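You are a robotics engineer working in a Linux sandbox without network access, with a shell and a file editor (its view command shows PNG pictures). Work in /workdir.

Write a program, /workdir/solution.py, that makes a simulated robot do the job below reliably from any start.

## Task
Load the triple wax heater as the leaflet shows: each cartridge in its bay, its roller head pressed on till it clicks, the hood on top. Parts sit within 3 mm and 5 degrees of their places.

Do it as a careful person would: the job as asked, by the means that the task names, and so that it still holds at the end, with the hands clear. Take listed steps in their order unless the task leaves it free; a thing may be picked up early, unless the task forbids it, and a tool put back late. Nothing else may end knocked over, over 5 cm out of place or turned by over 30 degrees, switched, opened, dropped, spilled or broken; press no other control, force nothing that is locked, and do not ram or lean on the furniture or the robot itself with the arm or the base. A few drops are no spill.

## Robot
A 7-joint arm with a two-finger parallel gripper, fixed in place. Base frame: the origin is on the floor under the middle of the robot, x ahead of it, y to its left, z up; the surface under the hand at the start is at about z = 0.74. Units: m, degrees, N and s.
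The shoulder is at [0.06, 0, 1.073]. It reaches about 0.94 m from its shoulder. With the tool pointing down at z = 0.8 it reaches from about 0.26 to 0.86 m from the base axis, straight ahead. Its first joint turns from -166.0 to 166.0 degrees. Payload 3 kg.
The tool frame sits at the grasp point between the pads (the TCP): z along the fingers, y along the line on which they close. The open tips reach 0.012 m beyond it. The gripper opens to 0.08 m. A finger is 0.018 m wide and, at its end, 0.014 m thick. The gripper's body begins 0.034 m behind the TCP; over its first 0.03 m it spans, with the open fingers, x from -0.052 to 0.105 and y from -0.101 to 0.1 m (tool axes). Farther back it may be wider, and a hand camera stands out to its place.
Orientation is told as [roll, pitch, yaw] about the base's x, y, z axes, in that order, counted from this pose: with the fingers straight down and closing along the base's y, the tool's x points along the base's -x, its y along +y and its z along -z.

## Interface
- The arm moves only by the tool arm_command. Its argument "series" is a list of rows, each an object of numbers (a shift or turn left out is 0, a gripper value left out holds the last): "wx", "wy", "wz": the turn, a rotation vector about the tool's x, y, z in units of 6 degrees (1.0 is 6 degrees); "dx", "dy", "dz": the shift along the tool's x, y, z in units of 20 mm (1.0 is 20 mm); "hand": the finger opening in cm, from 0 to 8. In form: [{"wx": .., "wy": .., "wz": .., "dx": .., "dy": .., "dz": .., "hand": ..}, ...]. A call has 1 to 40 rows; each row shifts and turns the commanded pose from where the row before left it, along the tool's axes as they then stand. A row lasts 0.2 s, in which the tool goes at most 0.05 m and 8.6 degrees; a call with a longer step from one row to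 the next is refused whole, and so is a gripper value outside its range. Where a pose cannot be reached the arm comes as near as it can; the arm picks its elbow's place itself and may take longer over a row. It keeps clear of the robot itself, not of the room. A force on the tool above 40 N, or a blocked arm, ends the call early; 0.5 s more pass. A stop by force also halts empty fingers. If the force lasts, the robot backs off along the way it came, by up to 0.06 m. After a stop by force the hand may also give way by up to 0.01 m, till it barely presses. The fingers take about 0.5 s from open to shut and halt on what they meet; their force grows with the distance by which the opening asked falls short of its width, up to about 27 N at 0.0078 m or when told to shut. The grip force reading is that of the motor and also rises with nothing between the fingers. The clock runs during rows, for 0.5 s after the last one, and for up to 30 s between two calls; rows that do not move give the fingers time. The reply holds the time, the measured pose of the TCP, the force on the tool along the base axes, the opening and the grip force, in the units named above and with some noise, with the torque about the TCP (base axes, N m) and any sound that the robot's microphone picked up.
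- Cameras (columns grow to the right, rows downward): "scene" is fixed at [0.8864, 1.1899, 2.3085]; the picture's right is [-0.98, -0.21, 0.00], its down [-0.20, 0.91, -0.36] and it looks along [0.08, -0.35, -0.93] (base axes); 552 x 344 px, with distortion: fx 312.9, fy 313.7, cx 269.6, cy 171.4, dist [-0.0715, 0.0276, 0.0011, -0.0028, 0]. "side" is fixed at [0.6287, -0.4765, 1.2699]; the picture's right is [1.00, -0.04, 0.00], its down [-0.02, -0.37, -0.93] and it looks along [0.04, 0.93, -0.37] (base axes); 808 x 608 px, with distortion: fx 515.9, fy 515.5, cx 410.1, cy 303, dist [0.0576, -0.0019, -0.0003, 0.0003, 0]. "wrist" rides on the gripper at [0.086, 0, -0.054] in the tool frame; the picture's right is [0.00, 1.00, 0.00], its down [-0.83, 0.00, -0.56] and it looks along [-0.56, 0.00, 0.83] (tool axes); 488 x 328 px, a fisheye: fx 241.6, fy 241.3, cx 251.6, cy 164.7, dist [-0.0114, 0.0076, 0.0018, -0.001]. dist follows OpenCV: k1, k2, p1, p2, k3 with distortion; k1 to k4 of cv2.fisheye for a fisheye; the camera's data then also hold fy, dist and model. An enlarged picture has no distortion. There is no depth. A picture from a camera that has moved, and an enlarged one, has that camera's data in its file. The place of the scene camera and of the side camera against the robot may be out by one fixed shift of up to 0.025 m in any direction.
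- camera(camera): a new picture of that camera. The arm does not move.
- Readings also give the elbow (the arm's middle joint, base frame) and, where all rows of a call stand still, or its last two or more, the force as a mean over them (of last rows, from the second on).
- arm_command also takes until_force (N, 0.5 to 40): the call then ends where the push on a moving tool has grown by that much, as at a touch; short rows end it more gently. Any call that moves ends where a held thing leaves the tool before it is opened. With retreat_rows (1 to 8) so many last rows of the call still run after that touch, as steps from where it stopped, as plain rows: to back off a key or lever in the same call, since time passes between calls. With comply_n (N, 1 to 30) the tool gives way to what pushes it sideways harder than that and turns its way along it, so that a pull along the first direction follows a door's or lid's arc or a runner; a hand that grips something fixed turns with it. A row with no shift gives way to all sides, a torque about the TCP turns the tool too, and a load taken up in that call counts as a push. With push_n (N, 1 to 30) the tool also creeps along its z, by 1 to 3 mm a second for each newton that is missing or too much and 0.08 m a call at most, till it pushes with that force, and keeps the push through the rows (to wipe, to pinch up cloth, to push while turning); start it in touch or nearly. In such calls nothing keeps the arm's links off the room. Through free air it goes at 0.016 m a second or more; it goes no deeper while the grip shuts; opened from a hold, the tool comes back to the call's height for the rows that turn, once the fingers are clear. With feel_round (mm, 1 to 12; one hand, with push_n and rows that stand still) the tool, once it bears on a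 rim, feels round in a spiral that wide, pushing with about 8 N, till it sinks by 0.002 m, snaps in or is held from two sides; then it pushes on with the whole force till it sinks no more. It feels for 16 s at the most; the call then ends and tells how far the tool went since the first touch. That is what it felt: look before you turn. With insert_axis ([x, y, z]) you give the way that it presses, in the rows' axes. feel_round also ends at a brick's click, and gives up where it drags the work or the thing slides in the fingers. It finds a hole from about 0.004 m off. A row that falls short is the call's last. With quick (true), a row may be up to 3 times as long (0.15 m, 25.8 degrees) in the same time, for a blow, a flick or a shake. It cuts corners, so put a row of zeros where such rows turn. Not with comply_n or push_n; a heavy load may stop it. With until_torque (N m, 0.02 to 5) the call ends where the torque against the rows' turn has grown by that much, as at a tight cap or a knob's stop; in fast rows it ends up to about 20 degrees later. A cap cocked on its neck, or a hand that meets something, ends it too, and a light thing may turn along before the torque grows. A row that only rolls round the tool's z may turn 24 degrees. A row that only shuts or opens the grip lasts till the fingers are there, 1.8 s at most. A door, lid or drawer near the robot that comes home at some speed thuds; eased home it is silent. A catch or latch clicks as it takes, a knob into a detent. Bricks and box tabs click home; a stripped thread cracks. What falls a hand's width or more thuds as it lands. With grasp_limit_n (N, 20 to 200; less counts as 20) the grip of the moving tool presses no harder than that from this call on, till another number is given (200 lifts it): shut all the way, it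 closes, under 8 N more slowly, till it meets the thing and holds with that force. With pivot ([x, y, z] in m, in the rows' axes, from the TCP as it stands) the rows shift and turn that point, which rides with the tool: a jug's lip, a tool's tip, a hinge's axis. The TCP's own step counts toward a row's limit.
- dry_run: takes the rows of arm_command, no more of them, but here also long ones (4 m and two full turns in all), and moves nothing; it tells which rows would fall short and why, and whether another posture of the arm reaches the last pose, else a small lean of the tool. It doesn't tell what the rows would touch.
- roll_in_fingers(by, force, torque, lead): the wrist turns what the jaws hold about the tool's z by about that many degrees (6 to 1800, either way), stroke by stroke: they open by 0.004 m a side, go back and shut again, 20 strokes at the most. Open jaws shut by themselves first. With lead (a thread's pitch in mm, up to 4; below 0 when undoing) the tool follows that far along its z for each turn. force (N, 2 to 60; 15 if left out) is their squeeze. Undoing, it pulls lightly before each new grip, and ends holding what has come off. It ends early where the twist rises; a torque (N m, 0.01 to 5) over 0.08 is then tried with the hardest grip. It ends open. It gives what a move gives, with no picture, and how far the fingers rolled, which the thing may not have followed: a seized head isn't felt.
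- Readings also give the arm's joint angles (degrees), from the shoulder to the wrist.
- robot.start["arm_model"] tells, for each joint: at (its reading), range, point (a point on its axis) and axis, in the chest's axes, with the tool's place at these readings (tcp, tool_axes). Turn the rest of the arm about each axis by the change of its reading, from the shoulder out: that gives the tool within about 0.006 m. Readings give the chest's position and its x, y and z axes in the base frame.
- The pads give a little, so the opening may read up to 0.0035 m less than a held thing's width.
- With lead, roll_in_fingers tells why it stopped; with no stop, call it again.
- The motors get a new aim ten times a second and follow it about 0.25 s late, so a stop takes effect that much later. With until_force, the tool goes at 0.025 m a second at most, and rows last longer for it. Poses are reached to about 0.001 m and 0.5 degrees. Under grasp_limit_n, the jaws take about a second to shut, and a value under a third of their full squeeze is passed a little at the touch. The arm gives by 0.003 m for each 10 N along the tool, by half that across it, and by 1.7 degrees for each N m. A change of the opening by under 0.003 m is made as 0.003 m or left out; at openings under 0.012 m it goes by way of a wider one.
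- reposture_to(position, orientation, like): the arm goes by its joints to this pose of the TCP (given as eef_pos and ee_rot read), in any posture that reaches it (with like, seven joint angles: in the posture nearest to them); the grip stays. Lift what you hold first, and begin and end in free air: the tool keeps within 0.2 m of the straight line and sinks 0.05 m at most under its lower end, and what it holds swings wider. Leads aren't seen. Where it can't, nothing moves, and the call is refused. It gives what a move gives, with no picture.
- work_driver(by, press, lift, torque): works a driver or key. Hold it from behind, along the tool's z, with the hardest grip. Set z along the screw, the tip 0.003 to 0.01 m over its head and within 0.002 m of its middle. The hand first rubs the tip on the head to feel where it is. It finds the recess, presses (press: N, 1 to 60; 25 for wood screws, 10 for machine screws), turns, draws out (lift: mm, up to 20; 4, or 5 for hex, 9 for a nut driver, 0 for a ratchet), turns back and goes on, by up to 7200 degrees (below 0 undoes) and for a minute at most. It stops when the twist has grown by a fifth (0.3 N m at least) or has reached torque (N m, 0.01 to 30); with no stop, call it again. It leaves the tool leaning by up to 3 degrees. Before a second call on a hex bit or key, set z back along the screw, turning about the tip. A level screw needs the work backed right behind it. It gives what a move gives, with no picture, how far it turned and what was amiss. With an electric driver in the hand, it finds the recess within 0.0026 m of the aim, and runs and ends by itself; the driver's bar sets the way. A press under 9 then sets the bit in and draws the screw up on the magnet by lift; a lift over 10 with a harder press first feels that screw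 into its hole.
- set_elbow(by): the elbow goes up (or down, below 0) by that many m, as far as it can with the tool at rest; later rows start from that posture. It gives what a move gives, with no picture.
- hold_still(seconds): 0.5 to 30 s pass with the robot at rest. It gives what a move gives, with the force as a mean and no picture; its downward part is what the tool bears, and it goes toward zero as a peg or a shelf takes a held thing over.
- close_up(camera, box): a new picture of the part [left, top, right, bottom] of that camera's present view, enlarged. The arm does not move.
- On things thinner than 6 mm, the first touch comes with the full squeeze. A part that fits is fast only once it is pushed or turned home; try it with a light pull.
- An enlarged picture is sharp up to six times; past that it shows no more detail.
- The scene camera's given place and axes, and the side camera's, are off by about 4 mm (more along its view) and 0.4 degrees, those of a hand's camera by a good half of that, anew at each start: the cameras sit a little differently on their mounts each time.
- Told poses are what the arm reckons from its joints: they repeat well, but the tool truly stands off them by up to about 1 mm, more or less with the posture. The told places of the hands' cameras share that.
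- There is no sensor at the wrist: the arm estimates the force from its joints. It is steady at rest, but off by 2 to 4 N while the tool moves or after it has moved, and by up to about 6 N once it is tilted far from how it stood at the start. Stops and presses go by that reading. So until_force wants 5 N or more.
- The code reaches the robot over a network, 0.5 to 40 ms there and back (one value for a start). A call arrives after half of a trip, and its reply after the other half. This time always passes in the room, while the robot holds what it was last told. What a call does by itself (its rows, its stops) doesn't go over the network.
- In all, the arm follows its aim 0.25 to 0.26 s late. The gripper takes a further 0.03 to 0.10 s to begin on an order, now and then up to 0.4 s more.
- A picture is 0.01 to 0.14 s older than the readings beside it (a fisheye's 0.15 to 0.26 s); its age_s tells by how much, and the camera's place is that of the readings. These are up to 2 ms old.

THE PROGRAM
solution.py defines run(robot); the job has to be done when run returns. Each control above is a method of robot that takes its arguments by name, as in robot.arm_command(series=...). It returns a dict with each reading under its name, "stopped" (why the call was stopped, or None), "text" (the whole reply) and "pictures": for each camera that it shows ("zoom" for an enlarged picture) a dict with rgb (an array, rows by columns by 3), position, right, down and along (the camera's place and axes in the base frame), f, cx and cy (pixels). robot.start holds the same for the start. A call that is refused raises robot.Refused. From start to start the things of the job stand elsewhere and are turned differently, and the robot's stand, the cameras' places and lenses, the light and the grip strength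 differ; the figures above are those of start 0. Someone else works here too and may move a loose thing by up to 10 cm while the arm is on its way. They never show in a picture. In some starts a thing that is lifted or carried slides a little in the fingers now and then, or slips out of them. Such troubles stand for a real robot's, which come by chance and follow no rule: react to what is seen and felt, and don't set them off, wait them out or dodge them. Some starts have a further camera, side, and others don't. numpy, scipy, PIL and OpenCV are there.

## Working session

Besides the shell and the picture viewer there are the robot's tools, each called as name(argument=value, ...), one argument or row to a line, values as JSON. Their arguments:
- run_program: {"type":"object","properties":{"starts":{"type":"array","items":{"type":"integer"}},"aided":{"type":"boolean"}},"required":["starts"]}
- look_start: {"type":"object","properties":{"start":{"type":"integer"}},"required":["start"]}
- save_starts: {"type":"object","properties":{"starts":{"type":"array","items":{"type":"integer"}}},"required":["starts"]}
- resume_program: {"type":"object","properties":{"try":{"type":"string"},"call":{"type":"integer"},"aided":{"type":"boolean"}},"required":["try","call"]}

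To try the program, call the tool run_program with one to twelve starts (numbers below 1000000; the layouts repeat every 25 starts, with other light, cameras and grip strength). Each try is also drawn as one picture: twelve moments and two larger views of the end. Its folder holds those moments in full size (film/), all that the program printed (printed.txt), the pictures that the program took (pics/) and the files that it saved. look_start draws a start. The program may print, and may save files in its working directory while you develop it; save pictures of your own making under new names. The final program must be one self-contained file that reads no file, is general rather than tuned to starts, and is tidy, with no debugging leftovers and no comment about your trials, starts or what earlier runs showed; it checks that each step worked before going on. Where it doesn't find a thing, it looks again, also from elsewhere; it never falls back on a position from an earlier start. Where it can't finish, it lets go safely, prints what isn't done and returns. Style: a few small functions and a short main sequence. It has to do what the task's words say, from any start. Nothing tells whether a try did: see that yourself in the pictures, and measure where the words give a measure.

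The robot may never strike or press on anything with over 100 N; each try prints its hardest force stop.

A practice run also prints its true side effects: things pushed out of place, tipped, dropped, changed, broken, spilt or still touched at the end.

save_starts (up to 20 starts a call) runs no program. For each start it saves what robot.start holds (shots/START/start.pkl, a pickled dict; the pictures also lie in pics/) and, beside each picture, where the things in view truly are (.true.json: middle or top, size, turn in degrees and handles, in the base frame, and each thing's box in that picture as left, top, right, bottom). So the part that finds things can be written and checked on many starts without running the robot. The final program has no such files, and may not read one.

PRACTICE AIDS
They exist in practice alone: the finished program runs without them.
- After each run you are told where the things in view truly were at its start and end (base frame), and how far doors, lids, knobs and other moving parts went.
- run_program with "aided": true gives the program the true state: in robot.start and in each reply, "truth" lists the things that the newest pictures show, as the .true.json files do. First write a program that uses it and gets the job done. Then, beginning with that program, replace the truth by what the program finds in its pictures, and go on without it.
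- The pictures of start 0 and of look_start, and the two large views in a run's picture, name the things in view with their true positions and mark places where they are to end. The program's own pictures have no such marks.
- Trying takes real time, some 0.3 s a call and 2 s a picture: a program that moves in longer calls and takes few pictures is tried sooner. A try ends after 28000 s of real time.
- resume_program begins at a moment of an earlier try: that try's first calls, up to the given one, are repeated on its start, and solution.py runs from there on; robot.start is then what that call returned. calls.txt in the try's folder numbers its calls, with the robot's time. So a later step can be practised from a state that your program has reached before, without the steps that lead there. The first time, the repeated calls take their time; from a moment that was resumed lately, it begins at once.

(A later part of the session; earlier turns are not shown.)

```bash
cd /workdir && cat src/a_geo.py src/b_see.py
```

```text
"""Load the triple wax heater: cartridges into their bays, roller heads onto them, the hood on top.

Things are found by fitting their shapes to pictures of the wrist camera. A part that lies, or that
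cannot be taken where it is, is first stood up or set down on a free spot of the table.
Poses are 4 x 4 matrices in the base frame; lengths are in m, but shapes are given in mm.
"""
from contextlib import suppress
from dataclasses import dataclass, field
from functools import lru_cache
from itertools import product

import cv2
import numpy as np
from scipy import ndimage
from scipy.spatial.transform import Rotation

TABLE_Z, BOARD = 0.74, 0.009
SHOULDER = np.array([0.06, 0.0, 0.0])
UP = np.array([0.0, 0.0, 1.0])
RANDOM = np.random.default_rng(0)

# ---------------------------------------------------------------- poses


def frame(rotation=np.eye(3), position=(0, 0, 0)):
    rotation, position = np.asarray(rotation, float), np.asarray(position, float)
    pose = np.zeros(np.broadcast_shapes(rotation.shape[:-2], position.shape[:-1]) + (4, 4))
    pose[..., :3, :3], pose[..., :3, 3], pose[..., 3, 3] = rotation, position, 1
    return pose


def rotation(vector):
    vector = np.asarray(vector, float)
    return Rotation.from_rotvec(vector.reshape(-1, 3)).as_matrix().reshape(vector.shape[:-1] + (3, 3))


def rotation_vector(matrix):
    return Rotation.from_matrix(matrix.reshape(-1, 3, 3)).as_rotvec().reshape(matrix.shape[:-1])


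def turn(axis, degrees):
    return frame(rotation(np.radians(degrees)[..., None] * np.eye(3)["xyz".index(axis)]))


def shift(x=0.0, y=0.0, z=0.0):
    return frame(position=np.stack(np.broadcast_arrays(x, y, z), -1))


def apply(pose, points):
    return points @ np.swapaxes(pose[..., :3, :3], -1, -2) + pose[..., None, :3, 3]


def nudged(pose, step):
    """The pose shifted by step[:3] and turned in place by step[3:], both in base axes."""
    return frame(rotation(step[..., 3:]) @ pose[..., :3, :3], pose[..., :3, 3] + step[..., :3])


def difference(goal, pose):
    """The step that nudges pose onto goal."""
    twist = rotation_vector(goal[..., :3, :3] @ np.swapaxes(pose[..., :3, :3], -1, -2))
    return np.concatenate([goal[..., :3, 3] - pose[..., :3, 3], twist], -1)


def norm(vectors):
    return np.sqrt(np.einsum("...i,...i", vectors, vectors))


def unit(vectors):
    return vectors / (norm(vectors)[..., None] + 1e-12)


def azimuth(points):
    return np.degrees(np.arctan2(points[..., 1], points[..., 0] - SHOULDER[0]))


def tilt(pose):
    return np.degrees(np.arccos(np.clip(pose[..., 2, 2], -1, 1)))


inverse = np.linalg.inv
HAND_DOWN = turn("y", 180)

# ---------------------------------------------------------------- shapes

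TABLE, WOOD, WHITE, HONEY, ROSE, ALOE, BLUE, PURPLE, TINT, DARK, UNSEEN = range(11)


class Piece:
    """A convex body between two rings of points, swollen by a radius. Prints are not solid; unseen ones only block."""

    def __init__(self, ring_a, ring_b, colour, radius=0.0, smooth=False, solid=True, place=np.eye(4)):
        local = np.vstack([ring_a, ring_b]) / 1000
        self.moved = lambda pose: Piece(ring_a, ring_b, colour, radius, smooth, solid, pose @ place)
        self.colour, self.radius, self.solid = colour, radius / 1000, solid
        self.box = place @ shift(*(local.max(0) + local.min(0)) / 2), np.ptp(local, axis=0) / 2 + self.radius
        self.corners = apply(place, local)
        a, b = np.split(self.corners, 2)
        here, ahead = np.arange(len(a)), np.roll(np.arange(len(a)), -1)
        caps = [np.cross(ring[1] - ring[0], ring[2] - ring[0]) for ring in (a, b)]
        normals, on_face = unit(np.vstack([np.cross(a[ahead] - a, b - a), *caps])), np.vstack([a, a[0], b[0]])
        self.normals = normals * np.sign(((on_face - self.corners.mean(0)) * normals).sum(1))[:, None]
        self.offsets = (self.normals * on_face).sum(1) + self.radius
        start, end = np.vstack([a, b, a]), np.vstack([a[ahead], b[ahead], b])
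        faces = np.c_[np.tile(here, 3), np.r_[here * 0 + len(a), here * 0 + len(a) + 1, np.roll(here, 1)]]
        sharp = np.r_[np.ones(2 * len(a), bool), np.full(len(a), not smooth)] & (radius == 0)
        most = 0 if solid and colour == UNSEEN else 16
        counts = np.round(47 * np.sqrt(norm(end - start)) - 1).clip(0, most).astype(int)
        edge = np.repeat(np.arange(len(counts)), counts)
        along = np.concatenate([(np.arange(count) + 1) / (count + 1) for count in counts])
        self.points = start[edge] + (end - start)[edge] * along[:, None]
        self.tangents, self.faces, self.sharp = unit(end - start)[edge], faces[edge], sharp[edge]

    def entry(self, eye, rays):
        """How far each ray from the eye runs before it enters the piece."""
        slope = self.normals @ rays.T
        cross = (self.offsets - self.normals @ eye)[:, None] / np.where(slope == 0, 1e-12, slope)
        first, last = np.where(slope < 0, cross, 0).max(0), np.where(slope >= 0, cross, np.inf).min(0)
        return np.where((first < last) & (first > 0.005), first, np.inf)

    def outline(self, eye):
        """Points and directions of the edges that can show from the eye."""
        front = (self.normals @ eye > self.offsets)[self.faces]
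        shown = (front[:, 0] != front[:, 1]) | (front.all(1) & self.sharp)
        points, tangents = self.points[shown], self.tangents[shown]
        outward = unit(np.cross(tangents, points - eye))
        outward *= np.sign((outward * self.normals[self.faces[shown]].sum(1)).sum(1))[:, None]
        return points + outward * self.radius, tangents


def oblong(length, width, z, x=0, y=0):
    return np.array([[x + a * length / 2, y + b * width / 2, z] for a, b in ((1, 1), (-1, 1), (-1, -1), (1, -1))])


def block(length, width, low, high, colour, radius=0.0, x=0, y=0, **more):
    length, width = length - 2 * radius, width - 2 * radius
    return Piece(oblong(length, width, low + radius, x, y), oblong(length, width, high - radius, x, y),
                 colour, radius, **more)


def pillar(length, width, corner, low, high, colour, radius=0.0, **more):
    """An upright block with round corners; a cylinder where the corners meet."""
    angles = np.radians(np.arange(16) * 22.5 + 11.25)
    ring = np.repeat(oblong(length - 2 * corner, width - 2 * corner, 0), 4, 0)
    ring += (corner - radius) * 1.01 * np.c_[np.cos(angles), np.sin(angles), 0 * angles]
    return Piece(ring + UP * (low + radius), ring + UP * (high - radius), colour, radius, smooth=True, **more)


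def printed(length, width, low, high, colour, x=0, y=0):
    return block(length, width, low, high, colour, x=x, y=y, solid=False)


class Shape:
    """Pieces round an origin at the bottom middle, with x along the length.

    rests: the attitudes in which it can lie (none: flat on the table). swing: how far it may face away from the robot.
    """

    def __init__(self, pieces, colours=(), rests=(), swing=180):
        self.pieces, self.colours, self.rests, self.swing = pieces, colours, np.array(rests), swing
        solids = [piece for piece in pieces if piece.solid]
        self.boxes = np.array([piece.box[0] for piece in solids]), np.array([piece.box[1] for piece in solids])
        self.corners = np.vstack([piece.corners for piece in solids])
        self.swell = np.concatenate([np.full(len(piece.corners), piece.radius) for piece in solids])
        self.middle = (self.corners.max(0) + self.corners.min(0)) / 2
        self.radius = (norm(self.corners - self.middle) + self.swell).max()
        self.flat = len(rests) == 0

    def lowest(self, pose):
        return (apply(pose, self.corners)[..., 2] - self.swell).min(-1)

    def highest(self, pose):
        return (apply(pose, self.corners)[..., 2] + self.swell).max(-1)

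    def centre(self, pose):
        return pose[..., :3, :3] @ self.middle + pose[..., :3, 3]

    def cast(self, pose, eye, rays):
        """Distance to the first surface on each ray, and that surface's colour."""
        depth, colour = np.full(len(rays), np.inf, np.float32), np.full(len(rays), UNSEEN, np.uint8)
        offset = self.centre(pose) - eye
        near = np.flatnonzero((rays @ offset) ** 2 > offset @ offset - (self.radius + 0.005) ** 2)
        eye, rays = (eye - pose[:3, 3]) @ pose[:3, :3], rays[near] @ pose[:3, :3]
        for piece in self.pieces:
            entry = piece.entry(eye, rays)
            closer = entry < depth[near]
            depth[near[closer]], colour[near[closer]] = entry[closer], piece.colour
        return depth, colour


def cartridge_shape(colour):
    pieces = [block(56, 25, 0, 98, colour, 3), block(46, 17, 93, 108, colour, 1.5)]
    pieces += [printed(44, 0.2, 73, 93, WHITE, y=side * 12.5) for side in (-1, 1)]
    return Shape(pieces, [colour], [*turn("x", [0, 75, 90, 105]), turn("y", 90)])


def head_shape(colour, width):
    pieces = [block(54, 24, 0, 16, colour, 1.5), Piece(oblong(52, 22, 16), oblong(width + 6, 15, 27), colour),
              pillar(11, 11, 5.5, -width / 2, width / 2, WHITE, place=shift(z=0.0295) @ turn("y", 90)),
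              printed(46.6, 17.6, -0.1, 0.1, colour)]
    pieces += [block(3, 12, 25, 34, colour, 1, x=side * (width / 2 + 1.5)) for side in (-1, 1)]
    return Shape(pieces, [colour], [*turn("x", [0, 90, 110, 130, 180]), turn("y", 90)])


def heater_shape():
    pieces = [pillar(239, 80, 16, 1.5, 80, WHITE, 7), block(208, 42, 77, 85, ROSE, 1.5),
              printed(208, 42, 80.1, 80.3, ROSE), printed(200, 0.2, 10, 66, ROSE, y=-40)]
    for x, colour in zip(BAY_X, (HONEY, ROSE, ALOE)):
        pieces += [printed(56.8, 25.8, 84.9, 85.1, UNSEEN, x), printed(57, 0.2, 31, 62, WHITE, x, -40.1),
                   printed(48, 0.2, 50, 59, colour, x, -40.2)]
    return Shape(pieces, [ROSE, WHITE])


def hood_shape():
    pieces = [block(216, 49.5, 1, 78, TINT, 1), pillar(14, 14, 7, 78, 84, ROSE), pillar(20, 20, 10, 83, 96, ROSE, 1.2)]
    return Shape(pieces, [ROSE, TINT], turn("x", [0, 0, 90]))


def leaflet_shape():
    leaning, foot = shift(y=-0.0965) @ turn("x", -27), np.array([[0, 4, 5], [0, 4, 190], [0, 172, 88]])
    return Shape([block(420, 3, 0, 297, WHITE, y=1.5, place=leaning),
                  Piece(foot - [200, 0, 0], foot + [200, 0, 0], WHITE, place=leaning)], [WHITE], swing=50)


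def board_shape(width, ribs=()):
    pieces = [pillar(250, width, 9, 0, 9, WOOD)]
    pieces += [block(40, 4, 9, 25, UNSEEN, x=x, y=y) for x in ribs for y in (-16, 16)]
    return Shape(pieces, [WOOD])


@lru_cache(None)
def hand_shape(opening_mm):
    """Fingers (the first six pieces), palm, camera and wrist, in the tool frame."""
    pieces = [block(length, thick, low, high, UNSEEN, y=side * (opening_mm + thick) / 2) for side in (-1, 1)
              for length, thick, low, high in ((18, 14.6, -6, 12.2), (20, 21, -20, -6), (22, 27, -35, -20))]
    pieces += [block(40, 200, -60, -34, UNSEEN), block(60, 204, -103, -60, UNSEEN),
               block(32, 34, -81, -45, UNSEEN, x=-36), block(60, 24, -80, -62, UNSEEN, x=55),
               block(25, 25, -12.5, 12.5, UNSEEN, place=shift(0.0925, 0, -0.0655) @ turn("y", -34.3)),
               block(92, 140, -150, -103, UNSEEN, y=-25)]
    return Shape(pieces)


# ---------------------------------------------------------------- things and how they are held

BAY_X = (-66, 0, 66)


@dataclass(eq=False)
class Grip:
    """Poses of the hand in a part's frame that close on one width (mm), and what speaks against each."""
    width: float
    grasps: np.ndarray
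    costs: np.ndarray


def grip(width, axes, points, backs, cost=0.0):
    """All grasps round the closing axes (the y of these turns) at the points (mm); first and deep ones cost least."""
    axes, points = np.reshape(axes, (-1, 4, 4)), np.array(points) / 1000
    point, axis, lean, back = (index.ravel() for index in np.meshgrid(
        range(len(points)), range(len(axes)), np.arange(-180, 180, 3), backs))
    grasps = frame(position=points[point]) @ axes[axis] @ HAND_DOWN @ turn("y", lean) @ shift(z=-back / 1000)
    return Grip(width, grasps, cost + 0.2 * point + (back / max(backs)) ** 2)


@dataclass(eq=False)
class Thing:
    """quality: how well it matched whole pictures. standard: how well its edges have to match in close views."""
    name: str
    shape: Shape
    pose: np.ndarray = None
    views: list = field(default_factory=list)
    quality: tuple = (0, 0)
    standard: float = 0.6
    missed: bool = False

    @property
    def centre(self):
        return self.shape.centre(self.pose)


@dataclass(eq=False)
class Part(Thing):
    """A thing to install. It is pushed down by depth (m) into its seat on the heater, with force (N) at the most.

    bite: how far down it has to be to count as started. headroom: how high over its seat it is carried in.
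    stands: attitudes in which it may be let go on the table, each with its cost. mishaps: hand poses that failed.
    """
    seat: np.ndarray = None
    depth: float = 0.0
    bite: float = 0.0
    headroom: float = 0.0
    force: float = 0.0
    grips: tuple = ()
    stands: tuple = ()
    handled: int = 0
    mishaps: list = field(default_factory=list)


ACROSS, ENDWISE = turn("z", [0, 180]), turn("z", [90, 270])
UPRIGHT, LYING, AS_IT_IS = 4, 18, 40


def cartridge_part(name, colour, bay_x):
    points = [(0, 0, z) for z in (89, 80, 65, 50)]
    grips = (grip(25, ACROSS, points + [(x, 0, 80) for x in (-14, 14)], (0, 6)),
             grip(56, ENDWISE, points, (0, 3, 6, 9), 0.5))
    stands = [(np.eye(4), UPRIGHT)] + [(turn(axis, angle), LYING) for axis in "xy" for angle in (-90, 90)]
    return Part(f"{name} cartridge", cartridge_shape(colour), standard=0.8, seat=shift(bay_x / 1000, 0, 0.015),
                depth=0.07, bite=0.022, headroom=0.11, force=30, grips=grips, stands=stands)


def head_part(name, colour, width, bay_x):
    grips = (grip(24, ACROSS, [(0, 0, 14.5), (-14, 0, 13), (14, 0, 13)], (0, 2, 4)),
             grip(54, ENDWISE, [(0, 0, 10), (0, 0, 14)], (3, 5, 7, 9, 11), 1),
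             grip(35, turn("x", 90) @ ACROSS, [(0, 0, 17.5)], (2, 4, 6), 3))
    stands = [(turn("x", angle), UPRIGHT + (angle / 10) ** 2) for angle in range(-27, 28, 3)]
    stands += [(turn("y", angle), UPRIGHT + (angle / 10) ** 2) for angle in range(-40, 41, 10)]
    stands += [(turn("x", angle), LYING) for angle in (-100, 100)]
    return Part(f"{name} head", head_shape(colour, width), standard=0.69, seat=shift(bay_x / 1000, 0, 0.113),
                depth=0.01, bite=0.0025, headroom=0.055, force=30, grips=grips, stands=stands)


def hood_part():
    grips = [grip(20, turn("z", np.arange(0, 360, 15)), [(0, 0, 93)], (0, 2, 4))]
    return Part("hood", hood_shape(), standard=0.68, seat=shift(z=0.077), depth=0.007, bite=0.0045,
                headroom=0.085, force=7, grips=grips, stands=[(np.eye(4), UPRIGHT)])


# ---------------------------------------------------------------- pictures

PAD_OUTLINE = np.array([[8.5, 39, 10.3], [8.5, 49.6, 10.3], [8.5, 49.6, -3.7], [8.5, 39, -14]])
TABLE_HUE = np.array([0.85, 1.0, 0.87])
< truncated lines 332-542 >
...n points, unit(planes) @ self.pose[:3, :3].T, found


# ---------------------------------------------------------------- fitting shapes to pictures

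FREE = np.array([0.02, 0.02, 0.02, 0.5, 0.5, 0.5])
ON_TABLE = np.array([0.02, 0.02, 0.0002, 0.001, 0.001, 0.5])
RESTING = np.array([0.005, 0.005, 0.0001, 0.001, 0.001, 0.05])
IN_FINGERS = np.array([0.005, 0.001, 0.005, 0.02, 0.1, 0.005])
BY_KNOB = np.array([0.005, 0.001, 0.005, 0.02, 0.1, 0.05])
UNTURNED = np.array([0.003, 0.001, 0.003, 0.002, 0.004, 0.005])
IN_SEAT = np.array([0.00005, 0.00005, 0.004, 0.0003, 0.0003, 0.0003])
MOUNT_ERROR = np.array([0.0025, 0.0025, 0.004, 0.005, 0.005, 0.005])


def edge_terms(edges, view, reach, pose):
    """Weighted distances of points from their edges, and their slopes by the pose and by the camera's place."""
    points, planes, found = edges
    eye, axes = view.pose[:3, 3], view.pose[:3, :3]
    errors = (planes * (points - eye)).sum(1)
    weight = found / np.sqrt(1 + (3 * errors / reach) ** 2) / 0.001
    by_pose = np.c_[planes, np.cross(points - pose[:3, 3], planes)]
    by_camera = -np.c_[planes @ axes, np.cross(points - eye, planes) @ axes]
    return errors * weight, by_pose * weight[:, None], by_camera * weight[:, None]


def tether(pose, pivot, spread):
    """The stiffness that ties a pose to where it is, by a spread along and round the axes of the pivot's frame."""
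    lever = np.cross(np.eye(3), pivot[:3, 3] - pose[:3, 3]).T
    at_pivot = np.block([[np.eye(3), lever], [0 * lever, np.eye(3)]])
    return np.kron(np.eye(2), pivot[:3, :3].T) @ at_pivot / spread[:, None]


def refine(thing, pose, views, reaches, stiffness=None):
    """The pose whose edges fit the views best, held near the given one by a stiffness. Reaches are in mm."""
    anchor = levelled(pose) if thing.shape.flat and stiffness is None else pose
    if stiffness is None:
        stiffness = np.diag(1 / (ON_TABLE if thing.shape.flat else FREE))
    for reach in np.array(reaches) / 1000:
        terms = [edge_terms(view.edges(thing, pose, reach), view, reach, pose) for view in views]
        errors = np.concatenate([term[0] for term in terms] + [stiffness @ difference(pose, anchor)])
        slopes = np.vstack([term[1] for term in terms] + [stiffness])
        pose = nudged(pose, -np.linalg.lstsq(slopes, errors, rcond=None)[0])
    return pose


def levelled(pose):
    """The pose stood flat on the table."""
    yaw = np.degrees(np.arctan2(pose[..., 1, 0], pose[..., 0, 0]))
    return shift(pose[..., 0, 3], pose[..., 1, 3], TABLE_Z) @ turn("z", yaw)


def match(thing, pose, views):
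    """How well a pose explains the views, by colour and by edges (1 is perfect)."""
    agreed = counted = 0
    fits = [np.zeros(0)]
    for view in views:
        depth, expected = view.backdrop(thing)
        its_depth, its_colour = view.cast(thing, pose)
        hit = (its_depth < depth) & (its_colour != UNSEEN) & (view.seen != UNSEEN)
        around = ndimage.binary_dilation(hit.reshape(view.grid_shape), iterations=4).ravel() & ~np.isfinite(its_depth)
        spilt = around & (view.seen == thing.shape.colours[-1]) & (expected != view.seen) & (expected != UNSEEN)
        area = (view.stride * norm(thing.shape.centre(pose) - view.pose[:3, 3]) / view.f) ** 2
        votes = np.where(view.seen == thing.shape.colours[-1], 1, EVIDENCE[its_colour, view.seen])
        agreed, counted = agreed + votes[hit].sum() * area, counted + (hit.sum() + spilt.sum()) * area
        points, planes, found = view.edges(thing, pose, 0.002)
        error = (planes * (points - view.pose[:3, 3])).sum(1)
        fits.append(found * np.exp(-(error / (0.002 if view.wide else 0.001)) ** 2))
    fits = np.concatenate(fits)
    return agreed / (counted + 0.3 * thing.shape.radius ** 2), fits.sum() / (len(fits) + 5)


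def calibrate(scene, things, wide_views):
    """Fit the wrist camera's place on its mount to the finger pads and to things seen from several sides."""
    for reach in (0.003, 0.003, 0.002, 0.0015):
        spreads = np.concatenate([MOUNT_ERROR] + [ON_TABLE if thing.shape.flat else FREE for thing in things])
        errors = [difference(scene.mount, np.eye(4))]
        errors += [difference(thing.pose, levelled(thing.pose)) * thing.shape.flat for thing in things]
        errors, slopes = [np.concatenate(errors) / spreads], [np.diag(1 / spreads)]
        for view in wide_views:
            error, _, by_camera = edge_terms(view.pad_edges(reach), view, reach, view.hand.pose)
            errors.append(8 * error)
            slopes.append(8 * np.pad(by_camera, ((0, 0), (0, len(spreads) - 6))))
        for index, thing in enumerate(things, 1):
            for view in thing.views:
                error, by_pose, by_camera = edge_terms(view.edges(thing, thing.pose, reach), view, reach, thing.pose)
                errors.append(error)
                slopes.append(np.zeros((len(error), len(spreads))))
                slopes[-1][:, :6], slopes[-1][:, 6 * index:6 * index + 6] = by_camera, by_pose
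        steps = -np.linalg.lstsq(np.vstack(slopes), np.concatenate(errors), rcond=None)[0].reshape(-1, 6)
        scene.mount = nudged(scene.mount, steps[0])
        for thing, step in zip(things, steps[1:]):
            thing.pose = nudged(thing.pose, step)


@lru_cache(None)
def probes(shape, colour):
    """Points just inside the pieces of one colour, and points just outside the shape's pieces of that colour."""
    pieces = [piece for piece in shape.pieces if piece.solid and piece.colour == colour]
    corners = np.vstack([piece.corners for piece in pieces])
    margin = np.clip(0.1 * np.ptp(corners, axis=0).max(), 0.006, 0.015)
    points = RANDOM.uniform(corners.min(0) - 2 * margin, corners.max(0) + 2 * margin, (30000, 3))
    outside = np.min([(points @ piece.normals.T - piece.offsets).max(1) for piece in pieces], 0)
    inner, outer = (outside < 0) & (outside > -margin / 2), (outside > margin / 4) & (outside < margin)
    return points[inner][:150], points[outer][:150]


def hull(thing, colour, views):
    """A function that is positive at points where all views allow that colour."""
    voters = [view.voter(thing, colour) for view in views]

    def at(points):
        votes = np.array([voter(points) for voter in voters])
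        return (votes.mean(0) + votes.min(0).clip(None, 0)).clip(-1, 1) * (points[..., 2] > TABLE_Z - 0.002)
    return at


def likely_spots(thing, views, count=3):
    """The middles of the largest patches of a thing's first colour above the table."""
    shape, cell = thing.shape, 0.008
    inside = probes(shape, shape.colours[0])[0]
    heights = np.percentile(inside[:, 2], [20, 50, 80]) if shape.flat else np.arange(0.008, 0.14, 0.012)
    axes = [np.arange(-0.3, 1.1, cell), np.arange(-0.8, 1.1, cell), TABLE_Z + heights]
    points = np.stack(np.meshgrid(*axes, indexing="ij"), -1)
    over_table = views[0].scene.inset(points[:, :, 0]) > 0
    filled = np.zeros(points.shape[:3])
    filled[over_table] = hull(thing, shape.colours[0], views)(points[over_table]).clip(0) ** 2
    size = inside.std(0).mean() / cell
    filled, spots = ndimage.gaussian_filter(filled, [size, size, 1], mode="constant"), []
    while len(spots) < count and filled.max() > 0:
        spots.append(points[np.unravel_index(filled.argmax(), filled.shape)])
        filled[norm(points - spots[-1]) < 3 * size * cell + 0.02] = 0
    return spots


def distinct(shape, poses, count):
    """The first few of the poses that are not alike."""
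    kept, left = [], np.ones(len(poses), bool)
    while left.any() and len(kept) < count:
        pose = poses[left.argmax()]
        kept.append(pose)
        left &= ((norm(shape.centre(poses) - shape.centre(pose)) > shape.radius / 4)
                 | (poses[:, :3, 2] @ pose[:3, 2] < 0.94) | (abs(poses[:, :3, 0] @ pose[:3, 0]) < 0.96)
                 | (shape.flat & (poses[:, :3, 0] @ pose[:3, 0] < 0)))
    return np.array(kept)


def propose(thing, views, spot, count):
    """Distinct poses near a spot that fit the thing's colours best: a random search, narrowed by steps."""
    shape = thing.shape
    hulls = [(hull(thing, colour, views), *probes(shape, colour)) for colour in shape.colours]
    spills = [view.spill(thing, spot) for view in views if thing is not view.scene.heater]
    support = TABLE_Z if shape.flat else views[0].scene.support(thing, spot)

    def best(poses, number, skip):
        bottom = poses[:, 2, 3] if shape.flat else shape.lowest(poses)
        poses = shift(z=bottom.clip(TABLE_Z, support) - bottom) @ poses
        score = sum(at(apply(poses, inner[::skip])).mean(1) - 0.5 * at(apply(poses, outer[::skip])).clip(0).mean(1)
                    for at, inner, outer in hulls) - 4 * sum(spill(poses) for spill in spills) / len(views)
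        return distinct(shape, poses[np.argsort(-score)], number)

    poses = turn("z", azimuth(spot) - 90 + RANDOM.uniform(-shape.swing, shape.swing, 2500))
    if not shape.flat:
        poses = poses @ RANDOM.choice(shape.rests, len(poses))
    inside = hulls[0][1]
    scatter = RANDOM.normal(0, inside.std(0).mean() / (2 if shape.flat else 3), (len(poses), 3))
    poses[:, :3, 3] = spot + scatter - poses[:, :3, :3] @ inside.mean(0)
    poses = best(poses, 3 * count + 10, 4)
    mobility = np.repeat([min(shape.radius / 10, 0.012), 0.1], 3) * ([1, 1, 0, 0, 0, 1] if shape.flat else 1)
    for scale, number in zip((1, 0.8, 0.6, 0.45, 0.3, 0.2), np.geomspace(2 * count + 6, count, 6)):
        steps = RANDOM.normal(0, scale, (len(poses), 24, 6)) * mobility
        steps[:, 0] = 0
        poses = nudged((poses @ shift(*inside.mean(0)))[:, None], steps) @ shift(*-inside.mean(0))
        poses = best(poses.reshape(-1, 4, 4), round(number), 2)
    return poses


def fitted(thing, pose, views, stiffness=None):
    """The refined pose and its match."""
    reaches = (40, 30, 20, 12, 5, 3) if thing in views[0].scene.fixtures else (8, 5, 4, 3, 2, 1.5)
    pose = refine(thing, pose, views, reaches, stiffness)
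    return pose, match(thing, pose, views)


def merit(fit):
    """Among poses that lie close together, edges tell more than colours."""
    return 0.5 * fit[1][0] + fit[1][1]


def improved(thing, pose, views, jolts, stiffness=None):
    """The fit from a pose, or a clearly better one from a jolted pose; jolts are tried until the edges match well."""
    size = thing.shape.radius
    loose = tether(pose, frame(position=thing.shape.centre(pose)), (0.003 + size / 25) / np.repeat([1, 0.7 * size], 3))
    best = first = fitted(thing, pose, views, stiffness)
    for count in range(jolts):
        if best[1][1] < 0.88:
            jolt = np.linalg.solve(loose if stiffness is None else stiffness, RANDOM.normal(size=6))
            other = fitted(thing, nudged(pose if count % 2 else best[0], jolt), views, stiffness)
            best = other if merit(other) > max(merit(best), merit(first) + 0.03) else best
    return best


def find(thing, views, spots, effort, jolts=0):
    """The pose near the spots that matches the views best, and its match. Stops early at a fine match."""
    best = None, (-1, 0)
    for pose in (pose for spot in spots for pose in propose(thing, views, spot, effort)):
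        best = max(best, fitted(thing, pose, views), key=lambda result: sum(result[1]))
        if sum(best[1]) > (1.35 if views[0].wide else 1.6):
            break
    return best if best[0] is None else improved(thing, best[0], views, jolts)


def label_side(heater):
    """From -1 to 1: how clearly the views show the heater's label where its pose has it, not on the other side."""
    votes = []
    for view in heater.views:
        (depth, colour), (_, turned) = (view.cast(heater, heater.pose @ turn("z", angle)) for angle in (0, 180))
        telling = ((colour == WHITE) != (turned == WHITE)) & (depth < view.backdrop(heater)[0])
        votes.append(np.where((view.seen == WHITE) == (colour == WHITE), 1, -1)[telling])
    votes = np.concatenate(votes)
    return votes.sum() / (len(votes) + 50)


class Scene:
    """What is known of the table and the things on it."""

    def __init__(self):
        self.heater, self.hood = Thing("heater", heater_shape()), hood_part()
        self.cartridges = list(map(cartridge_part, ("honey", "rose", "aloe"), (HONEY, ROSE, ALOE), BAY_X))
        self.heads = list(map(head_part, ("wide", "narrow", "medium"), (WHITE, PURPLE, BLUE), (46, 14, 28), BAY_X))
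        self.fixtures = [Thing("leaflet", leaflet_shape()), Thing("roller board", board_shape(160)),
                         Thing("cartridge board", board_shape(80, (-86, 0, 86)))]
        self.things = [self.heater, *self.fixtures, *self.cartridges, self.hood, *self.heads[::-1]]
        self.mount, self.balance, self.outline, self.calibrated, self.in_doubt = np.eye(4), None, None, False, True

    def known(self, without=None):
        return [thing for thing in self.things if thing.pose is not None and thing is not without]

    def support(self, part, spot):
        """The height of the highest thing on which a part may rest round a spot."""
        under = [thing for thing in self.known(part) if thing.shape.flat and np.all(
            abs((spot - thing.centre) @ thing.pose[:3, :2]) < np.ptp(thing.shape.corners, axis=0)[:2] / 2 + 0.03)]
        return max([TABLE_Z + 0.001] + [thing.shape.highest(thing.pose) for thing in under])

    def mount_on_heater(self, part):
        """From now on the part counts as a piece of the heater."""
        pieces = self.heater.shape.pieces + [piece.moved(part.seat) for piece in part.shape.pieces]
        self.heater.shape = Shape(pieces, self.heater.shape.colours)
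        self.things.remove(part)

    def set_balance(self, rgb):
        shade = np.median(rgb[table_pixels(rgb)], 0)
        self.balance = TABLE_HUE / shade / (TABLE_HUE / shade).min()

    def place_camera(self, views):
        """A first guess at the wrist camera's place on its mount, from the finger pads."""
        shifts = RANDOM.normal(0, 2 * MOUNT_ERROR[:3], (20000, 3))
        self.mount = shift(*shifts[sum(view.pad_contrast(shifts) for view in views).argmax()])

    def map_table(self, views):
        """The table's outline: the convex hull of the largest patch that all views show in its colour."""
        points = np.stack(np.meshgrid(np.arange(-0.4, 1.2, 0.01), np.arange(-0.9, 1.2, 0.01), [TABLE_Z]), -1)[:, :, 0]
        votes = np.array([view.voter(None, TABLE)(points) for view in views])
        patches, _ = ndimage.label(ndimage.binary_opening((votes.max(0) > 0) & (votes.min(0) >= 0), iterations=2))
        largest = points[patches == np.bincount(patches.ravel())[1:].argmax() + 1]
        self.outline = cv2.convexHull(largest[:, :2].astype(np.float32))[:, 0]

    def inset(self, points):
        """How far inside the table's outline points lie."""
        sides = unit(np.roll(self.outline, -1, 0) - self.outline)
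        inward = sides[:, ::-1] * [-1, 1]
        return (points[..., :2] @ inward.T - (self.outline * inward).sum(1)).min(-1)
```

```bash
cd /workdir && cat src/d_act.py
```

```text
# ---------------------------------------------------------------- the arm


class Surprise(Exception):
    """Something is not as planned; the things named have to be found anew."""

    def __init__(self, what, *lost):
        super().__init__(what)
        self.lost = lost


def station(heading, reach, height, spin):
    """A pose of the hand, pointing down, by its place round the shoulder."""
    return shift(*SHOULDER) @ turn("z", heading) @ shift(reach, 0, height) @ turn("z", spin) @ HAND_DOWN


class Arm:
    """Moves the robot, and keeps its last reading and the move for which it holds a part."""

    def __init__(self, robot):
        self.robot, self.reading, self.kinematics, self.held = robot, robot.start, Kinematics(robot.start), None
        self.lens, self.heard_click = robot.start["pictures"]["wrist"], False
        self.camera_place = inverse(self.pose) @ camera_pose(self.lens)

    @property
    def pose(self):
        turned = Rotation.from_euler("xyz", self.reading["ee_rot"], degrees=True).as_matrix()
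        return frame(turned, self.reading["eef_pos"]) @ HAND_DOWN

    @property
    def opening(self):
        return round(1000 * self.reading["grip_width"])

    def rows(self, hands):
        steps = inverse(np.concatenate([self.pose[None], hands[:-1]])) @ hands
        values = np.c_[steps[:, :3, 3] / 0.02, np.degrees(rotation_vector(steps[:, :3, :3])) / 6]
        return [dict(zip(("dx", "dy", "dz", "wx", "wy", "wz"), map(float, row))) for row in values]

    def command(self, rows, **options):
        """Run rows; true if they were stopped early."""
        for first in range(0, len(rows), 40):
            self.reading = self.robot.arm_command(series=rows[first:first + 40], **options)
            self.heard_click |= "snap" in self.reading["text"]
            if self.held and ("left the tool" in str(self.reading["stopped"]) or self.opening < self.held.width / 2):
                part, self.held = self.held.part, None
                raise Surprise(f"the {part.name} slipped out of the fingers", part)
            if self.reading["stopped"]:
                return True
        return False

    def grip(self, opening):
        if abs(self.opening - opening) > 2:
            self.command([{"hand": min(opening, 80) / 10}])

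    def line(self, goal, until_force=9, stride=0.015):
        """Go straight to a pose, slowly and only until a touch if a force is given; returns how far it stays short."""
        step = difference(goal, self.pose)
        count = int(max(norm(step[:3]) / stride, norm(step[3:]) / 0.07)) + 1
        hands = nudged(self.pose, np.outer(np.r_[np.linspace(0, 1, count + 1)[1:], 1], step))
        self.command(self.rows(hands), **({"until_force": until_force} if until_force else {}))
        return norm(difference(goal, self.pose)[:3])

    def rise(self, height=HOVER):
        self.line(shift(z=height) @ self.pose, None)

    def feel_round(self):
        self.command([{}] * 5, push_n=7, feel_round=5, insert_axis=(-UP @ self.pose[:3, :3]).tolist())

    def can_follow(self, hands):
        sparse = hands[::-max(2, len(hands) // 30 + 1)][::-1]
        try:
            return "every row is in reach" in self.robot.dry_run(series=self.rows(sparse))["text"]
        except self.robot.Refused:
            return False

    def route(self, scene, goal):
        """Poses that lead to a goal through free air, or None."""
        ends = np.array([self.pose, goal])
        found = routes(self.kinematics, scene, self.reading["joint angles"], ends, self.opening, self.held)
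        return next((hands for hands in found if self.can_follow(hands[1:])), None)

    def unwind(self):
        """Rise high above the table and take up an easy posture."""
        self.rise(max(1.1 - self.pose[2, 3], 0))
        heading = float(azimuth(self.pose[:3, 3]))
        hand = station(heading, 0.45, 1.15, 0)
        if self.pose[2, 3] > 1.03:
            with suppress(self.robot.Refused):
                self.reading = self.robot.reposture_to(position=hand[:3, 3].tolist(), orientation=[0, 0, heading],
                                                       like=self.kinematics.solve(hand[None])[0][0].tolist())

    def travel(self, scene, goal):
        if abs(self.reading["joint angles"][2]) > 35 and self.reading["joint angles"][1] > 10:
            self.reading = self.robot.set_elbow(by=0.3)
        hands = self.route(scene, goal)
        if hands is None:
            self.unwind()
            hands = self.route(scene, goal)
        if hands is None:
            raise Surprise("the arm has no clear way")
        if self.command(self.rows(hands[[*range(1, len(hands)), -1]])) or not is_near(difference(goal, self.pose)):
            raise Surprise("the arm was held up on its way")

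    def view(self, scene, thing=None):
        """A picture of the wrist camera; enlarged round a thing if one is given, or None if that is out of sight."""
        if thing is None:
            reply = self.robot.camera(camera="wrist")
        else:
            box = self.box_round(thing, self.pose)
            if box is None:
                return None
            reply = self.robot.close_up(camera="wrist", box=box)
        picture = next(iter(reply["pictures"].values()))
        if scene.balance is None:
            scene.set_balance(picture["rgb"])
        return View(picture, Thing("hand", hand_shape(self.opening), self.pose), scene)

    def box_round(self, thing, hand):
        local = apply(inverse(hand @ self.camera_place), thing.centre[None])[0]
        angle, (height, width) = np.arctan2(norm(local[:2]), local[2]), self.lens["rgb"].shape[:2]
        pixel = [self.lens["cx"], self.lens["cy"]] + self.lens["f"] * angle * unit(local[:2])
        if angle > 0.91 or not 15 < pixel[1] < height - 50 or norm(local) > 0.75:
            return None
        half = np.clip(self.lens["f"] * (thing.shape.radius + 0.025) / norm(local), 30, 160)
        return [int(edge) for edge in np.r_[pixel - half, pixel + half].clip(0, [width, height] * 2)]


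# ---------------------------------------------------------------- looking

STATIONS = ((46, 0.68, 1.12, -90), (24, 0.5, 1.15, 0), (-18, 0.5, 1.15, 0), (-38, 0.66, 1.12, 90))
OTHER_STATIONS = ((36, 0.6, 1.18, -70), (10, 0.58, 1.2, 0), (-6, 0.42, 1.12, 0), (-30, 0.58, 1.18, 70))
SLIDES = np.arange(0, 0.03, 0.007)


def table_heading(picture):
    """The azimuth of the table's middle, from a picture of the scene camera."""
    v, u = np.mgrid[:picture["rgb"].shape[0], :picture["rgb"].shape[1]]
    camera = camera_pose(picture)
    rays = np.dstack([u - picture["cx"], v - picture["cy"], u * 0 + picture["f"]]) @ camera[:3, :3].T
    points = camera[:3, 3] + rays * (TABLE_Z - camera[2, 3]) / rays[..., 2:]
    patches, _ = ndimage.label(table_pixels(picture["rgb"]) & (norm(points[..., :2]) < 1.2))
    return azimuth(points[patches == np.bincount(patches.ravel())[1:].argmax() + 1].mean(0))


def find_roughly(scene, views):
    """Find all things in whole pictures, beginning where they were last seen. Returns those that are newly found."""
    for thing in scene.known():
        pose, quality = fitted(thing, thing.pose, views)
        thing.pose = pose if sum(quality) > 0.8 * sum(thing.quality) else None
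    lost = [thing for thing in scene.things if thing.pose is None]
    for thing in lost:
        pose, thing.quality = find(thing, views, likely_spots(thing, views), 3, 4 * thing.shape.flat)
        thing.pose, thing.views = pose if sum(thing.quality) > 0.5 else None, views
        if thing is scene.heater and thing.pose is not None and not scene.calibrated:
            calibrate(scene, [thing], views)
    return [thing for thing in lost if thing.pose is not None and thing not in scene.fixtures]


def find_closely(scene, things, wide_views):
    """Settle the poses of things by their close-ups, and the first time the camera's place as well."""
    for thing in things:
        spot = apply(thing.pose, probes(thing.shape, thing.shape.colours[0])[0]).mean(0)
        known = fitted(thing, thing.pose, thing.views)
        fits = [known] if sum(known[1]) > 1.6 else [known, find(thing, thing.views, [spot], 8, 8)]
        thing.pose, quality = max(fits, key=lambda fit: sum(fit[1]))
        if sum(quality) < 0.8:
            thing.pose = None
        elif thing is scene.heater:
            thing.pose = thing.pose @ turn("z", 180 * (label_side(thing) < 0))
            thing.views = thing.views + wide_views
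    if not scene.calibrated and scene.heater.pose is not None:
        calibrate(scene, [thing for thing in things if thing.pose is not None], wide_views)
        scene.calibrated = True
    for thing in scene.known():
        if thing in scene.fixtures:
            thing.pose = refine(thing, thing.pose, wide_views, (12, 8, 6, 4, 3))
        thing.quality = match(thing, thing.pose, wide_views)


def look_from_both_sides(arm, scene, thing):
    """Two more close-ups of a thing that lies off to a side."""
    reach = np.clip(norm((thing.centre - SHOULDER)[:2]), 0.4, 0.68)
    for spin in (-70, 70):
        arm.travel(scene, station(azimuth(thing.centre), reach, 1.12, spin))
        thing.views += filter(None, [arm.view(scene, thing)])


def survey(arm, scene, stations):
    """Look the table over from above: whole pictures on the way out, close-ups of what was missing on the way back."""
    heading = table_heading(arm.robot.start["pictures"]["scene"])
    hands = [station(heading + side, *place) @ turn("y", 3.5) for side, *place in stations]
    hands = hands[::1 if azimuth(arm.pose[:3, 3]) > heading else -1]
    views = []
    arm.grip(80)
    for hand in hands:
        arm.travel(scene, hand)
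        views.append(arm.view(scene))
    if scene.outline is None:
        scene.place_camera(views)
        scene.map_table(views)
    found = find_roughly(scene, views)
    for thing in found:
        thing.views = []
    for hand in hands[::-1]:
        in_sight = [thing for thing in found if arm.box_round(thing, hand)]
        if in_sight:
            arm.travel(scene, hand)
        for thing in in_sight:
            thing.views += filter(None, [arm.view(scene, thing)])
    for thing in found:
        if len(thing.views) < 3:
            look_from_both_sides(arm, scene, thing)
    find_closely(scene, [thing for thing in found if thing.views], views)
    for thing in scene.things:
        thing.views = []
    scene.in_doubt = False


def look(arm, scene, part):
    """A whole picture and, if it is in sight, a close-up of a part."""
    return list(filter(None, [arm.view(scene), arm.view(scene, part)]))


def check_surroundings(scene, part, view):
    """Make sure that the things round a part are still there. Each of them may raise the alarm once."""
    for thing in scene.known(part):
        in_sight = norm(thing.centre - part.centre) < 0.3 and view.project(thing.centre)[2]
        if in_sight and not thing.missed and match(thing, thing.pose, [view])[0] < -0.2:
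            thing.missed = True
            raise Surprise(f"the {thing.name} has moved", thing)


def is_fair(fit, shaded=False):
    """Whether close views do show a thing where it was fitted. Colours count for little in the hand's shadow."""
    colours, edges = fit[1]
    return edges > 0.6 and edges + (max(colours + 0.4, 0.2) if shaded else colours) > 1.05


def accept(thing, fit, shaded=False):
    """Take over a fit that is up to the thing's standard. Each refusal eases that, as the picture may just be poor."""
    if not is_fair(fit, shaded) or fit[1][1] < thing.standard:
        thing.standard -= 0.04
        raise Surprise(f"the {thing.name} is not as expected", thing)
    thing.pose = fit[0]


def look_at_loose(arm, scene, part):
    """Measure a loose part. One view tells its distance poorly, so it is put on the table or a board if that fits."""
    views = look(arm, scene, part)
    check_surroundings(scene, part, views[0])
    free = improved(part, part.pose, views, 8)
    on_board = part.shape.lowest(part.pose) + part.shape.lowest(free[0]) > 2 * TABLE_Z + BOARD
    pose = levelled(part.pose) if tilt(part.pose) < 12 else free[0]
    pose = shift(z=TABLE_Z + BOARD * on_board - part.shape.lowest(pose)) @ pose
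    resting = improved(part, pose, views, 16, tether(pose, frame(position=part.shape.centre(pose)), RESTING))
    raised = part.shape.lowest(part.pose) > TABLE_Z + 0.025
    accept(part, free if raised or merit(resting) < merit(free) - 0.06 else resting)


def look_at_held(arm, scene, move):
    """Measure how the held part sits in the fingers, and the heater if it is to go there.

    The part may have slid down, or turned. The camera tells a turn poorly, so that has to fit clearly better."""
    part, hand = move.part, arm.pose
    part.pose = hand @ inverse(move.grasp)
    views = look(arm, scene, part)
    fits = [fitted(part, pose, views, tether(pose, hand, UNTURNED)) for pose in shift(z=-SLIDES) @ part.pose]
    play = BY_KNOB if part is scene.hood else IN_FINGERS
    fits.append(improved(part, part.pose, views, 25, tether(part.pose, hand, play)))
    doubts = np.r_[0.03 * (SLIDES > 0), 0.03 if part in scene.heads else 0.08]
    accept(part, fits[np.argmax(list(map(merit, fits)) - doubts)], shaded=True)
    move.grasp = inverse(part.pose) @ hand
    if move.seats and arm.opening < move.width - 4:
        raise Surprise(f"the {part.name} has slid so far that it hangs by its top")
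    if move.seats:
        accept(scene.heater, improved(scene.heater, scene.heater.pose, views, 3), shaded=True)
        move.goal = seat_near(scene, part)


def seat_near(scene, part):
    """The part's seat, facing the way that the part does."""
    return max(scene.heater.pose @ part.seat @ ACROSS, key=lambda seat: seat[:3, 0] @ part.pose[:3, 0])


# ---------------------------------------------------------------- handling


def has_room(arm, scene, move, pose, strictness):
    """Whether the hand can still come down to a pose of the part, if need be with less room than was planned."""
    hands, things = pose @ move.grasp[None], scene.known(move.part)
    return np.isfinite(stance_costs(arm.kinematics, hands, move.opening, things, np.zeros(1), strictness)[0])


def is_over(arm, move):
    return move.goal is not None and is_near(difference(shift(z=HOVER) @ move.part.pose @ move.grasp, arm.pose))


def approach(arm, scene, due):
    """Bring the hand over the part that is to move next; returns the move once a look from there bears it out."""
    move = next_move(arm.kinematics, scene, due, arm.pose)
    for _ in range(5):
        planned, part, expected = move, move.part, move.part.pose
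        if move.goal is None:
            raise Surprise(f"there is no way to take the {part.name}", part)
        arm.grip(move.opening)
        part.mishaps.append(expected @ move.grasp)
        arm.travel(scene, shift(z=HOVER) @ expected @ move.grasp)
        part.mishaps.pop()
        look_at_loose(arm, scene, part)
        if move.width > 0 or not is_near(5 * difference(part.pose, expected)):
            move = next_move(arm.kinematics, scene, due, arm.pose)
        if move.part is part and is_over(arm, move):
            return move
        if planned.width > 0 and is_over(arm, planned) and has_room(arm, scene, planned, part.pose, 0.75):
            return planned
    raise Surprise(f"no grasp of the {part.name} holds up to a look", part)


def slide(arm, move):
    """Slide a part along with the shut fingers, which stand behind it or bear on its top."""
    if SHUT_TIPS.lowest(arm.pose) > move.part.centre[2] + 0.008:
        arm.line(shift(z=-0.012) @ arm.pose, 6)
        arm.line(shift(z=-0.0025) @ arm.pose, None)
    way = difference(move.goal, move.part.pose)
    arm.line(nudged(arm.pose, way), 15)
    arm.line(nudged(arm.pose, -0.005 * unit(way)))


def take(arm, move):
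    """Lower the hand round the part, shut it, and lift the part; or slide the part, if that is the move."""
    part, hand = move.part, move.part.pose @ move.grasp
    part.mishaps.append(hand)
    arm.grip(move.opening)
    arm.line(shift(z=0.05) @ hand, None)
    if arm.line(hand) > 0.004:
        raise Surprise(f"the hand met something on its way down to the {part.name}", part)
    part.handled += 1
    if move.width == 0:
        slide(arm, move)
        raise Surprise(f"the {part.name} has been slid aside", part)
    arm.grip(0)
    if not -5 < arm.opening - move.width < 3 or arm.line(shift(z=0.02) @ hand, 7) > 0.005:
        arm.line(hand)
        arm.grip(move.opening)
        raise Surprise(f"the {part.name} does not come up as planned", part)
    part.mishaps.pop()
    arm.held = move
    arm.rise(LIFT - 0.02)


def carry(arm, scene, due):
    """Bring the held part over its goal, which is chosen anew if it no longer suits how the part is held."""
    for _ in range(4):
        move = arm.held
        arm.travel(scene, move.over_goal())
        look_at_held(arm, scene, move)
        if not has_room(arm, scene, move, move.goal, 0.5):
            other = placing(arm.kinematics, scene, move.part, move.grip(), move.opening, due)
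            arm.held = move if other.goal is None else other
        elif is_near(difference(move.over_goal(), arm.pose)):
            return move
    raise Surprise(f"there is no way to place the {move.part.name}")


def let_go(arm, opening):
    """Take the load off the hand, open it and rise."""
    arm.held = None
    if arm.reading["force"][2] > 6:
        arm.rise((arm.reading["force"][2] - 3) / 2000)
    arm.grip(opening)
    arm.rise()


def set_down(arm, move):
    hand = move.goal @ move.grasp
    arm.line(shift(z=0.03) @ hand, None)
    arm.line(shift(z=0.004) @ hand)
    arm.line(shift(z=-0.0005) @ hand, 6, stride=0.002)
    let_go(arm, move.opening)
    move.part.pose = levelled(move.goal) if tilt(move.goal) < 45 else move.goal


def line_up(arm, scene, move, twist):
    """Bring the held part just over its seat, by sight; returns the pose that the hand has once the part is home."""
    part, over = move.part, shift(z=move.part.depth + 0.007)
    for _ in range(3):
        if arm.line(over @ move.goal @ move.grasp) > 0.012:
            raise Surprise(f"the {part.name} met something on its way down", scene.heater)
        look_at_held(arm, scene, move)
        if norm(difference(over @ move.goal, part.pose) * [1, 1, 0.3, 0.05, 0.05, 0.05]) < 0.002:
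            break
    hand = move.goal @ turn("z", twist) @ move.grasp
    arm.line(over @ hand)
    return hand


def push(arm, part, hand):
    """Push down toward a pose, and as far beyond as the arm gives; returns how far the hand stays above it."""
    arm.line(shift(z=-0.002 - part.force / 2600) @ hand, part.force, stride=0.0028)
    return arm.pose[2, 3] - hand[2, 3]


def push_home(arm, scene, move):
    """Push the held part into its seat. If it lands on the rim, feel round for the seat; failing that, look again."""
    part = move.part
    for twist in (0, 0.7, -0.7):
        hand = line_up(arm, scene, move, twist)
        proud = push(arm, part, hand)
        if proud > part.depth - part.bite:
            arm.feel_round()
            proud = push(arm, part, shift(z=hand[2, 3] - arm.pose[2, 3]) @ arm.pose)
        if proud < part.depth - part.bite and norm(difference(arm.pose, hand)[:2]) < 0.008:
            let_go(arm, move.opening)
            part.pose = shift(z=proud) @ move.goal
            return
        arm.rise(0.01 + max(arm.reading["force"][2], 0) / 2000)
    raise Surprise(f"the {part.name} does not go into its seat")


def is_started(scene, part):
    """Whether a part has gone so far into its seat that it is to be pressed, and no longer pulled."""
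    off = difference(part.pose, seat_near(scene, part))
    return norm(off[:2]) < 0.006 and norm(off[3:]) < 0.25 and off[2] < part.depth - 0.002


def square(arm, scene, part):
    """Set upright a cartridge that leans in the mouth of its bay, by shutting the fingers on its ends."""
    seat = seat_near(scene, part)
    hands = shift(z=part.pose[2, 3] - seat[2, 3] + 0.092) @ seat @ ENDWISE @ HAND_DOWN
    hand = hands[arm.kinematics.solve(hands)[1].argmax()]
    arm.grip(80)
    arm.travel(scene, shift(z=LIFT) @ hand)
    arm.line(hand)
    arm.grip(0)
    arm.line(shift(z=-0.02) @ hand, 20)
    let_go(arm, 70)
    part.pose = shift(z=part.pose[2, 3] - seat[2, 3]) @ seat


def press(arm, scene, part):
    """Press on a part's top with the fingertips; returns how far it then stands above its seat."""
    seat = seat_near(scene, part)
    top = seat @ shift(z=part.shape.highest(np.eye(4)) + 0.0122) @ ACROSS @ HAND_DOWN
    hand = min(top, key=lambda hand: norm(difference(hand, arm.pose)[3:]))
    arm.grip(0)
    arm.travel(scene, shift(z=part.depth + 0.02) @ hand)
    arm.line(shift(z=-0.015) @ hand, 34, stride=0.0024)
    proud = arm.pose[2, 3] - hand[2, 3]
    arm.rise()
    part.pose = shift(z=proud) @ seat
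    return proud


def looks_home(arm, scene, part):
    """Whether the pictures show a part right down in its seat; a fainter match will do if it was felt there."""
    if not arm.box_round(part, arm.pose):
        return False
    views = look(arm, scene, part)
    accept(scene.heater, improved(scene.heater, scene.heater.pose, views, 3), shaded=True)
    seat = seat_near(scene, part)
    fit = improved(part, seat, views, 8, tether(seat, seat, IN_SEAT))
    felt_home = abs(part.pose[2, 3] - seat[2, 3]) < 0.002
    return (is_fair(fit) or felt_home and fit[1][1] > 0.45) and abs(fit[0][2, 3] - seat[2, 3]) < 0.0022


def press_home(arm, scene, part):
    """Press a started part down; false if it sticks. If it gives way but misses its seat, it has to be found anew."""
    height = part.pose[2, 3]
    for _ in range(3):
        proud = press(arm, scene, part)
        if abs(proud) < 0.0025:
            return True
        if proud > 0.035:
            square(arm, scene, part)
    if proud < 0 or abs(height - part.pose[2, 3]) > 0.004:
        raise Surprise(f"the {part.name} does not press home", part)
    return False


def settle(arm, scene, part):
    """Make sure that a part which has gone into its seat is home, a head with its click, by pressing it if need be."""
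    home = looks_home(arm, scene, part) and (arm.heard_click or part not in scene.heads)
    home = home or part is not scene.hood and press_home(arm, scene, part)
    if home:
        scene.mount_on_heater(part)
        arm.heard_click = False
    return home


def recover(arm, scene):
    """Get the hand free and empty: a held part is set down on a free spot, or else where it is."""
    move = arm.held
    with suppress(Surprise, arm.robot.Refused):
        arm.rise()
        if move:
            move.part.pose = arm.pose @ inverse(move.grasp)
            safe = setting_down(arm.kinematics, scene, move.part, move.grip(), move.opening)
            if safe.goal is not None:
                arm.travel(scene, shift(z=HOVER) @ safe.goal @ move.grasp)
    if arm.held:
        arm.held = None
        arm.line(shift(z=TABLE_Z - 0.01 - move.part.shape.lowest(arm.pose @ inverse(move.grasp))) @ arm.pose, 6)
        let_go(arm, move.opening)
    if move:
        move.part.pose = None


def advance(arm, scene, due):
    """One step toward getting the due parts into their seats; true once one of them is home."""
    if scene.in_doubt:
        survey(arm, scene, STATIONS)
    if any(thing.pose is None for thing in due + [scene.heater]):
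        survey(arm, scene, OTHER_STATIONS)
    found = [part for part in due if part.pose is not None]
    if not found or scene.heater.pose is None:
        raise Surprise("not all that is needed is in sight")
    if any(is_started(scene, part) and settle(arm, scene, part) for part in found):
        return True
    take(arm, approach(arm, scene, sorted(found, key=lambda part: not part.handled)))
    move = carry(arm, scene, found)
    if move.seats:
        push_home(arm, scene, move)
    else:
        set_down(arm, move)
    return False


def install_one(arm, scene, due):
    """Get one of the due parts home, or give up in the end. After a surprise, get free and look round again."""
    for _ in range(24):
        try:
            if advance(arm, scene, due):
                return True
        except (Surprise, ValueError, arm.robot.Refused) as surprise:
            print(f"Looking again: {surprise}.")
            recover(arm, scene)
            scene.in_doubt = True
            for thing in getattr(surprise, "lost", ()):
                thing.pose = None
    return False


def run(robot):
    arm, scene = Arm(robot), Scene()
    for group in (scene.cartridges,) * 3 + (scene.heads,) * 3 + ([scene.hood],):
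        if not install_one(arm, scene, [part for part in group if part in scene.things]):
            break
    arm.rise()
    left = [thing.name for thing in scene.things if isinstance(thing, Part)]
    print(f"Not installed: {', '.join(left)}." if left else "The heater is loaded.")
```

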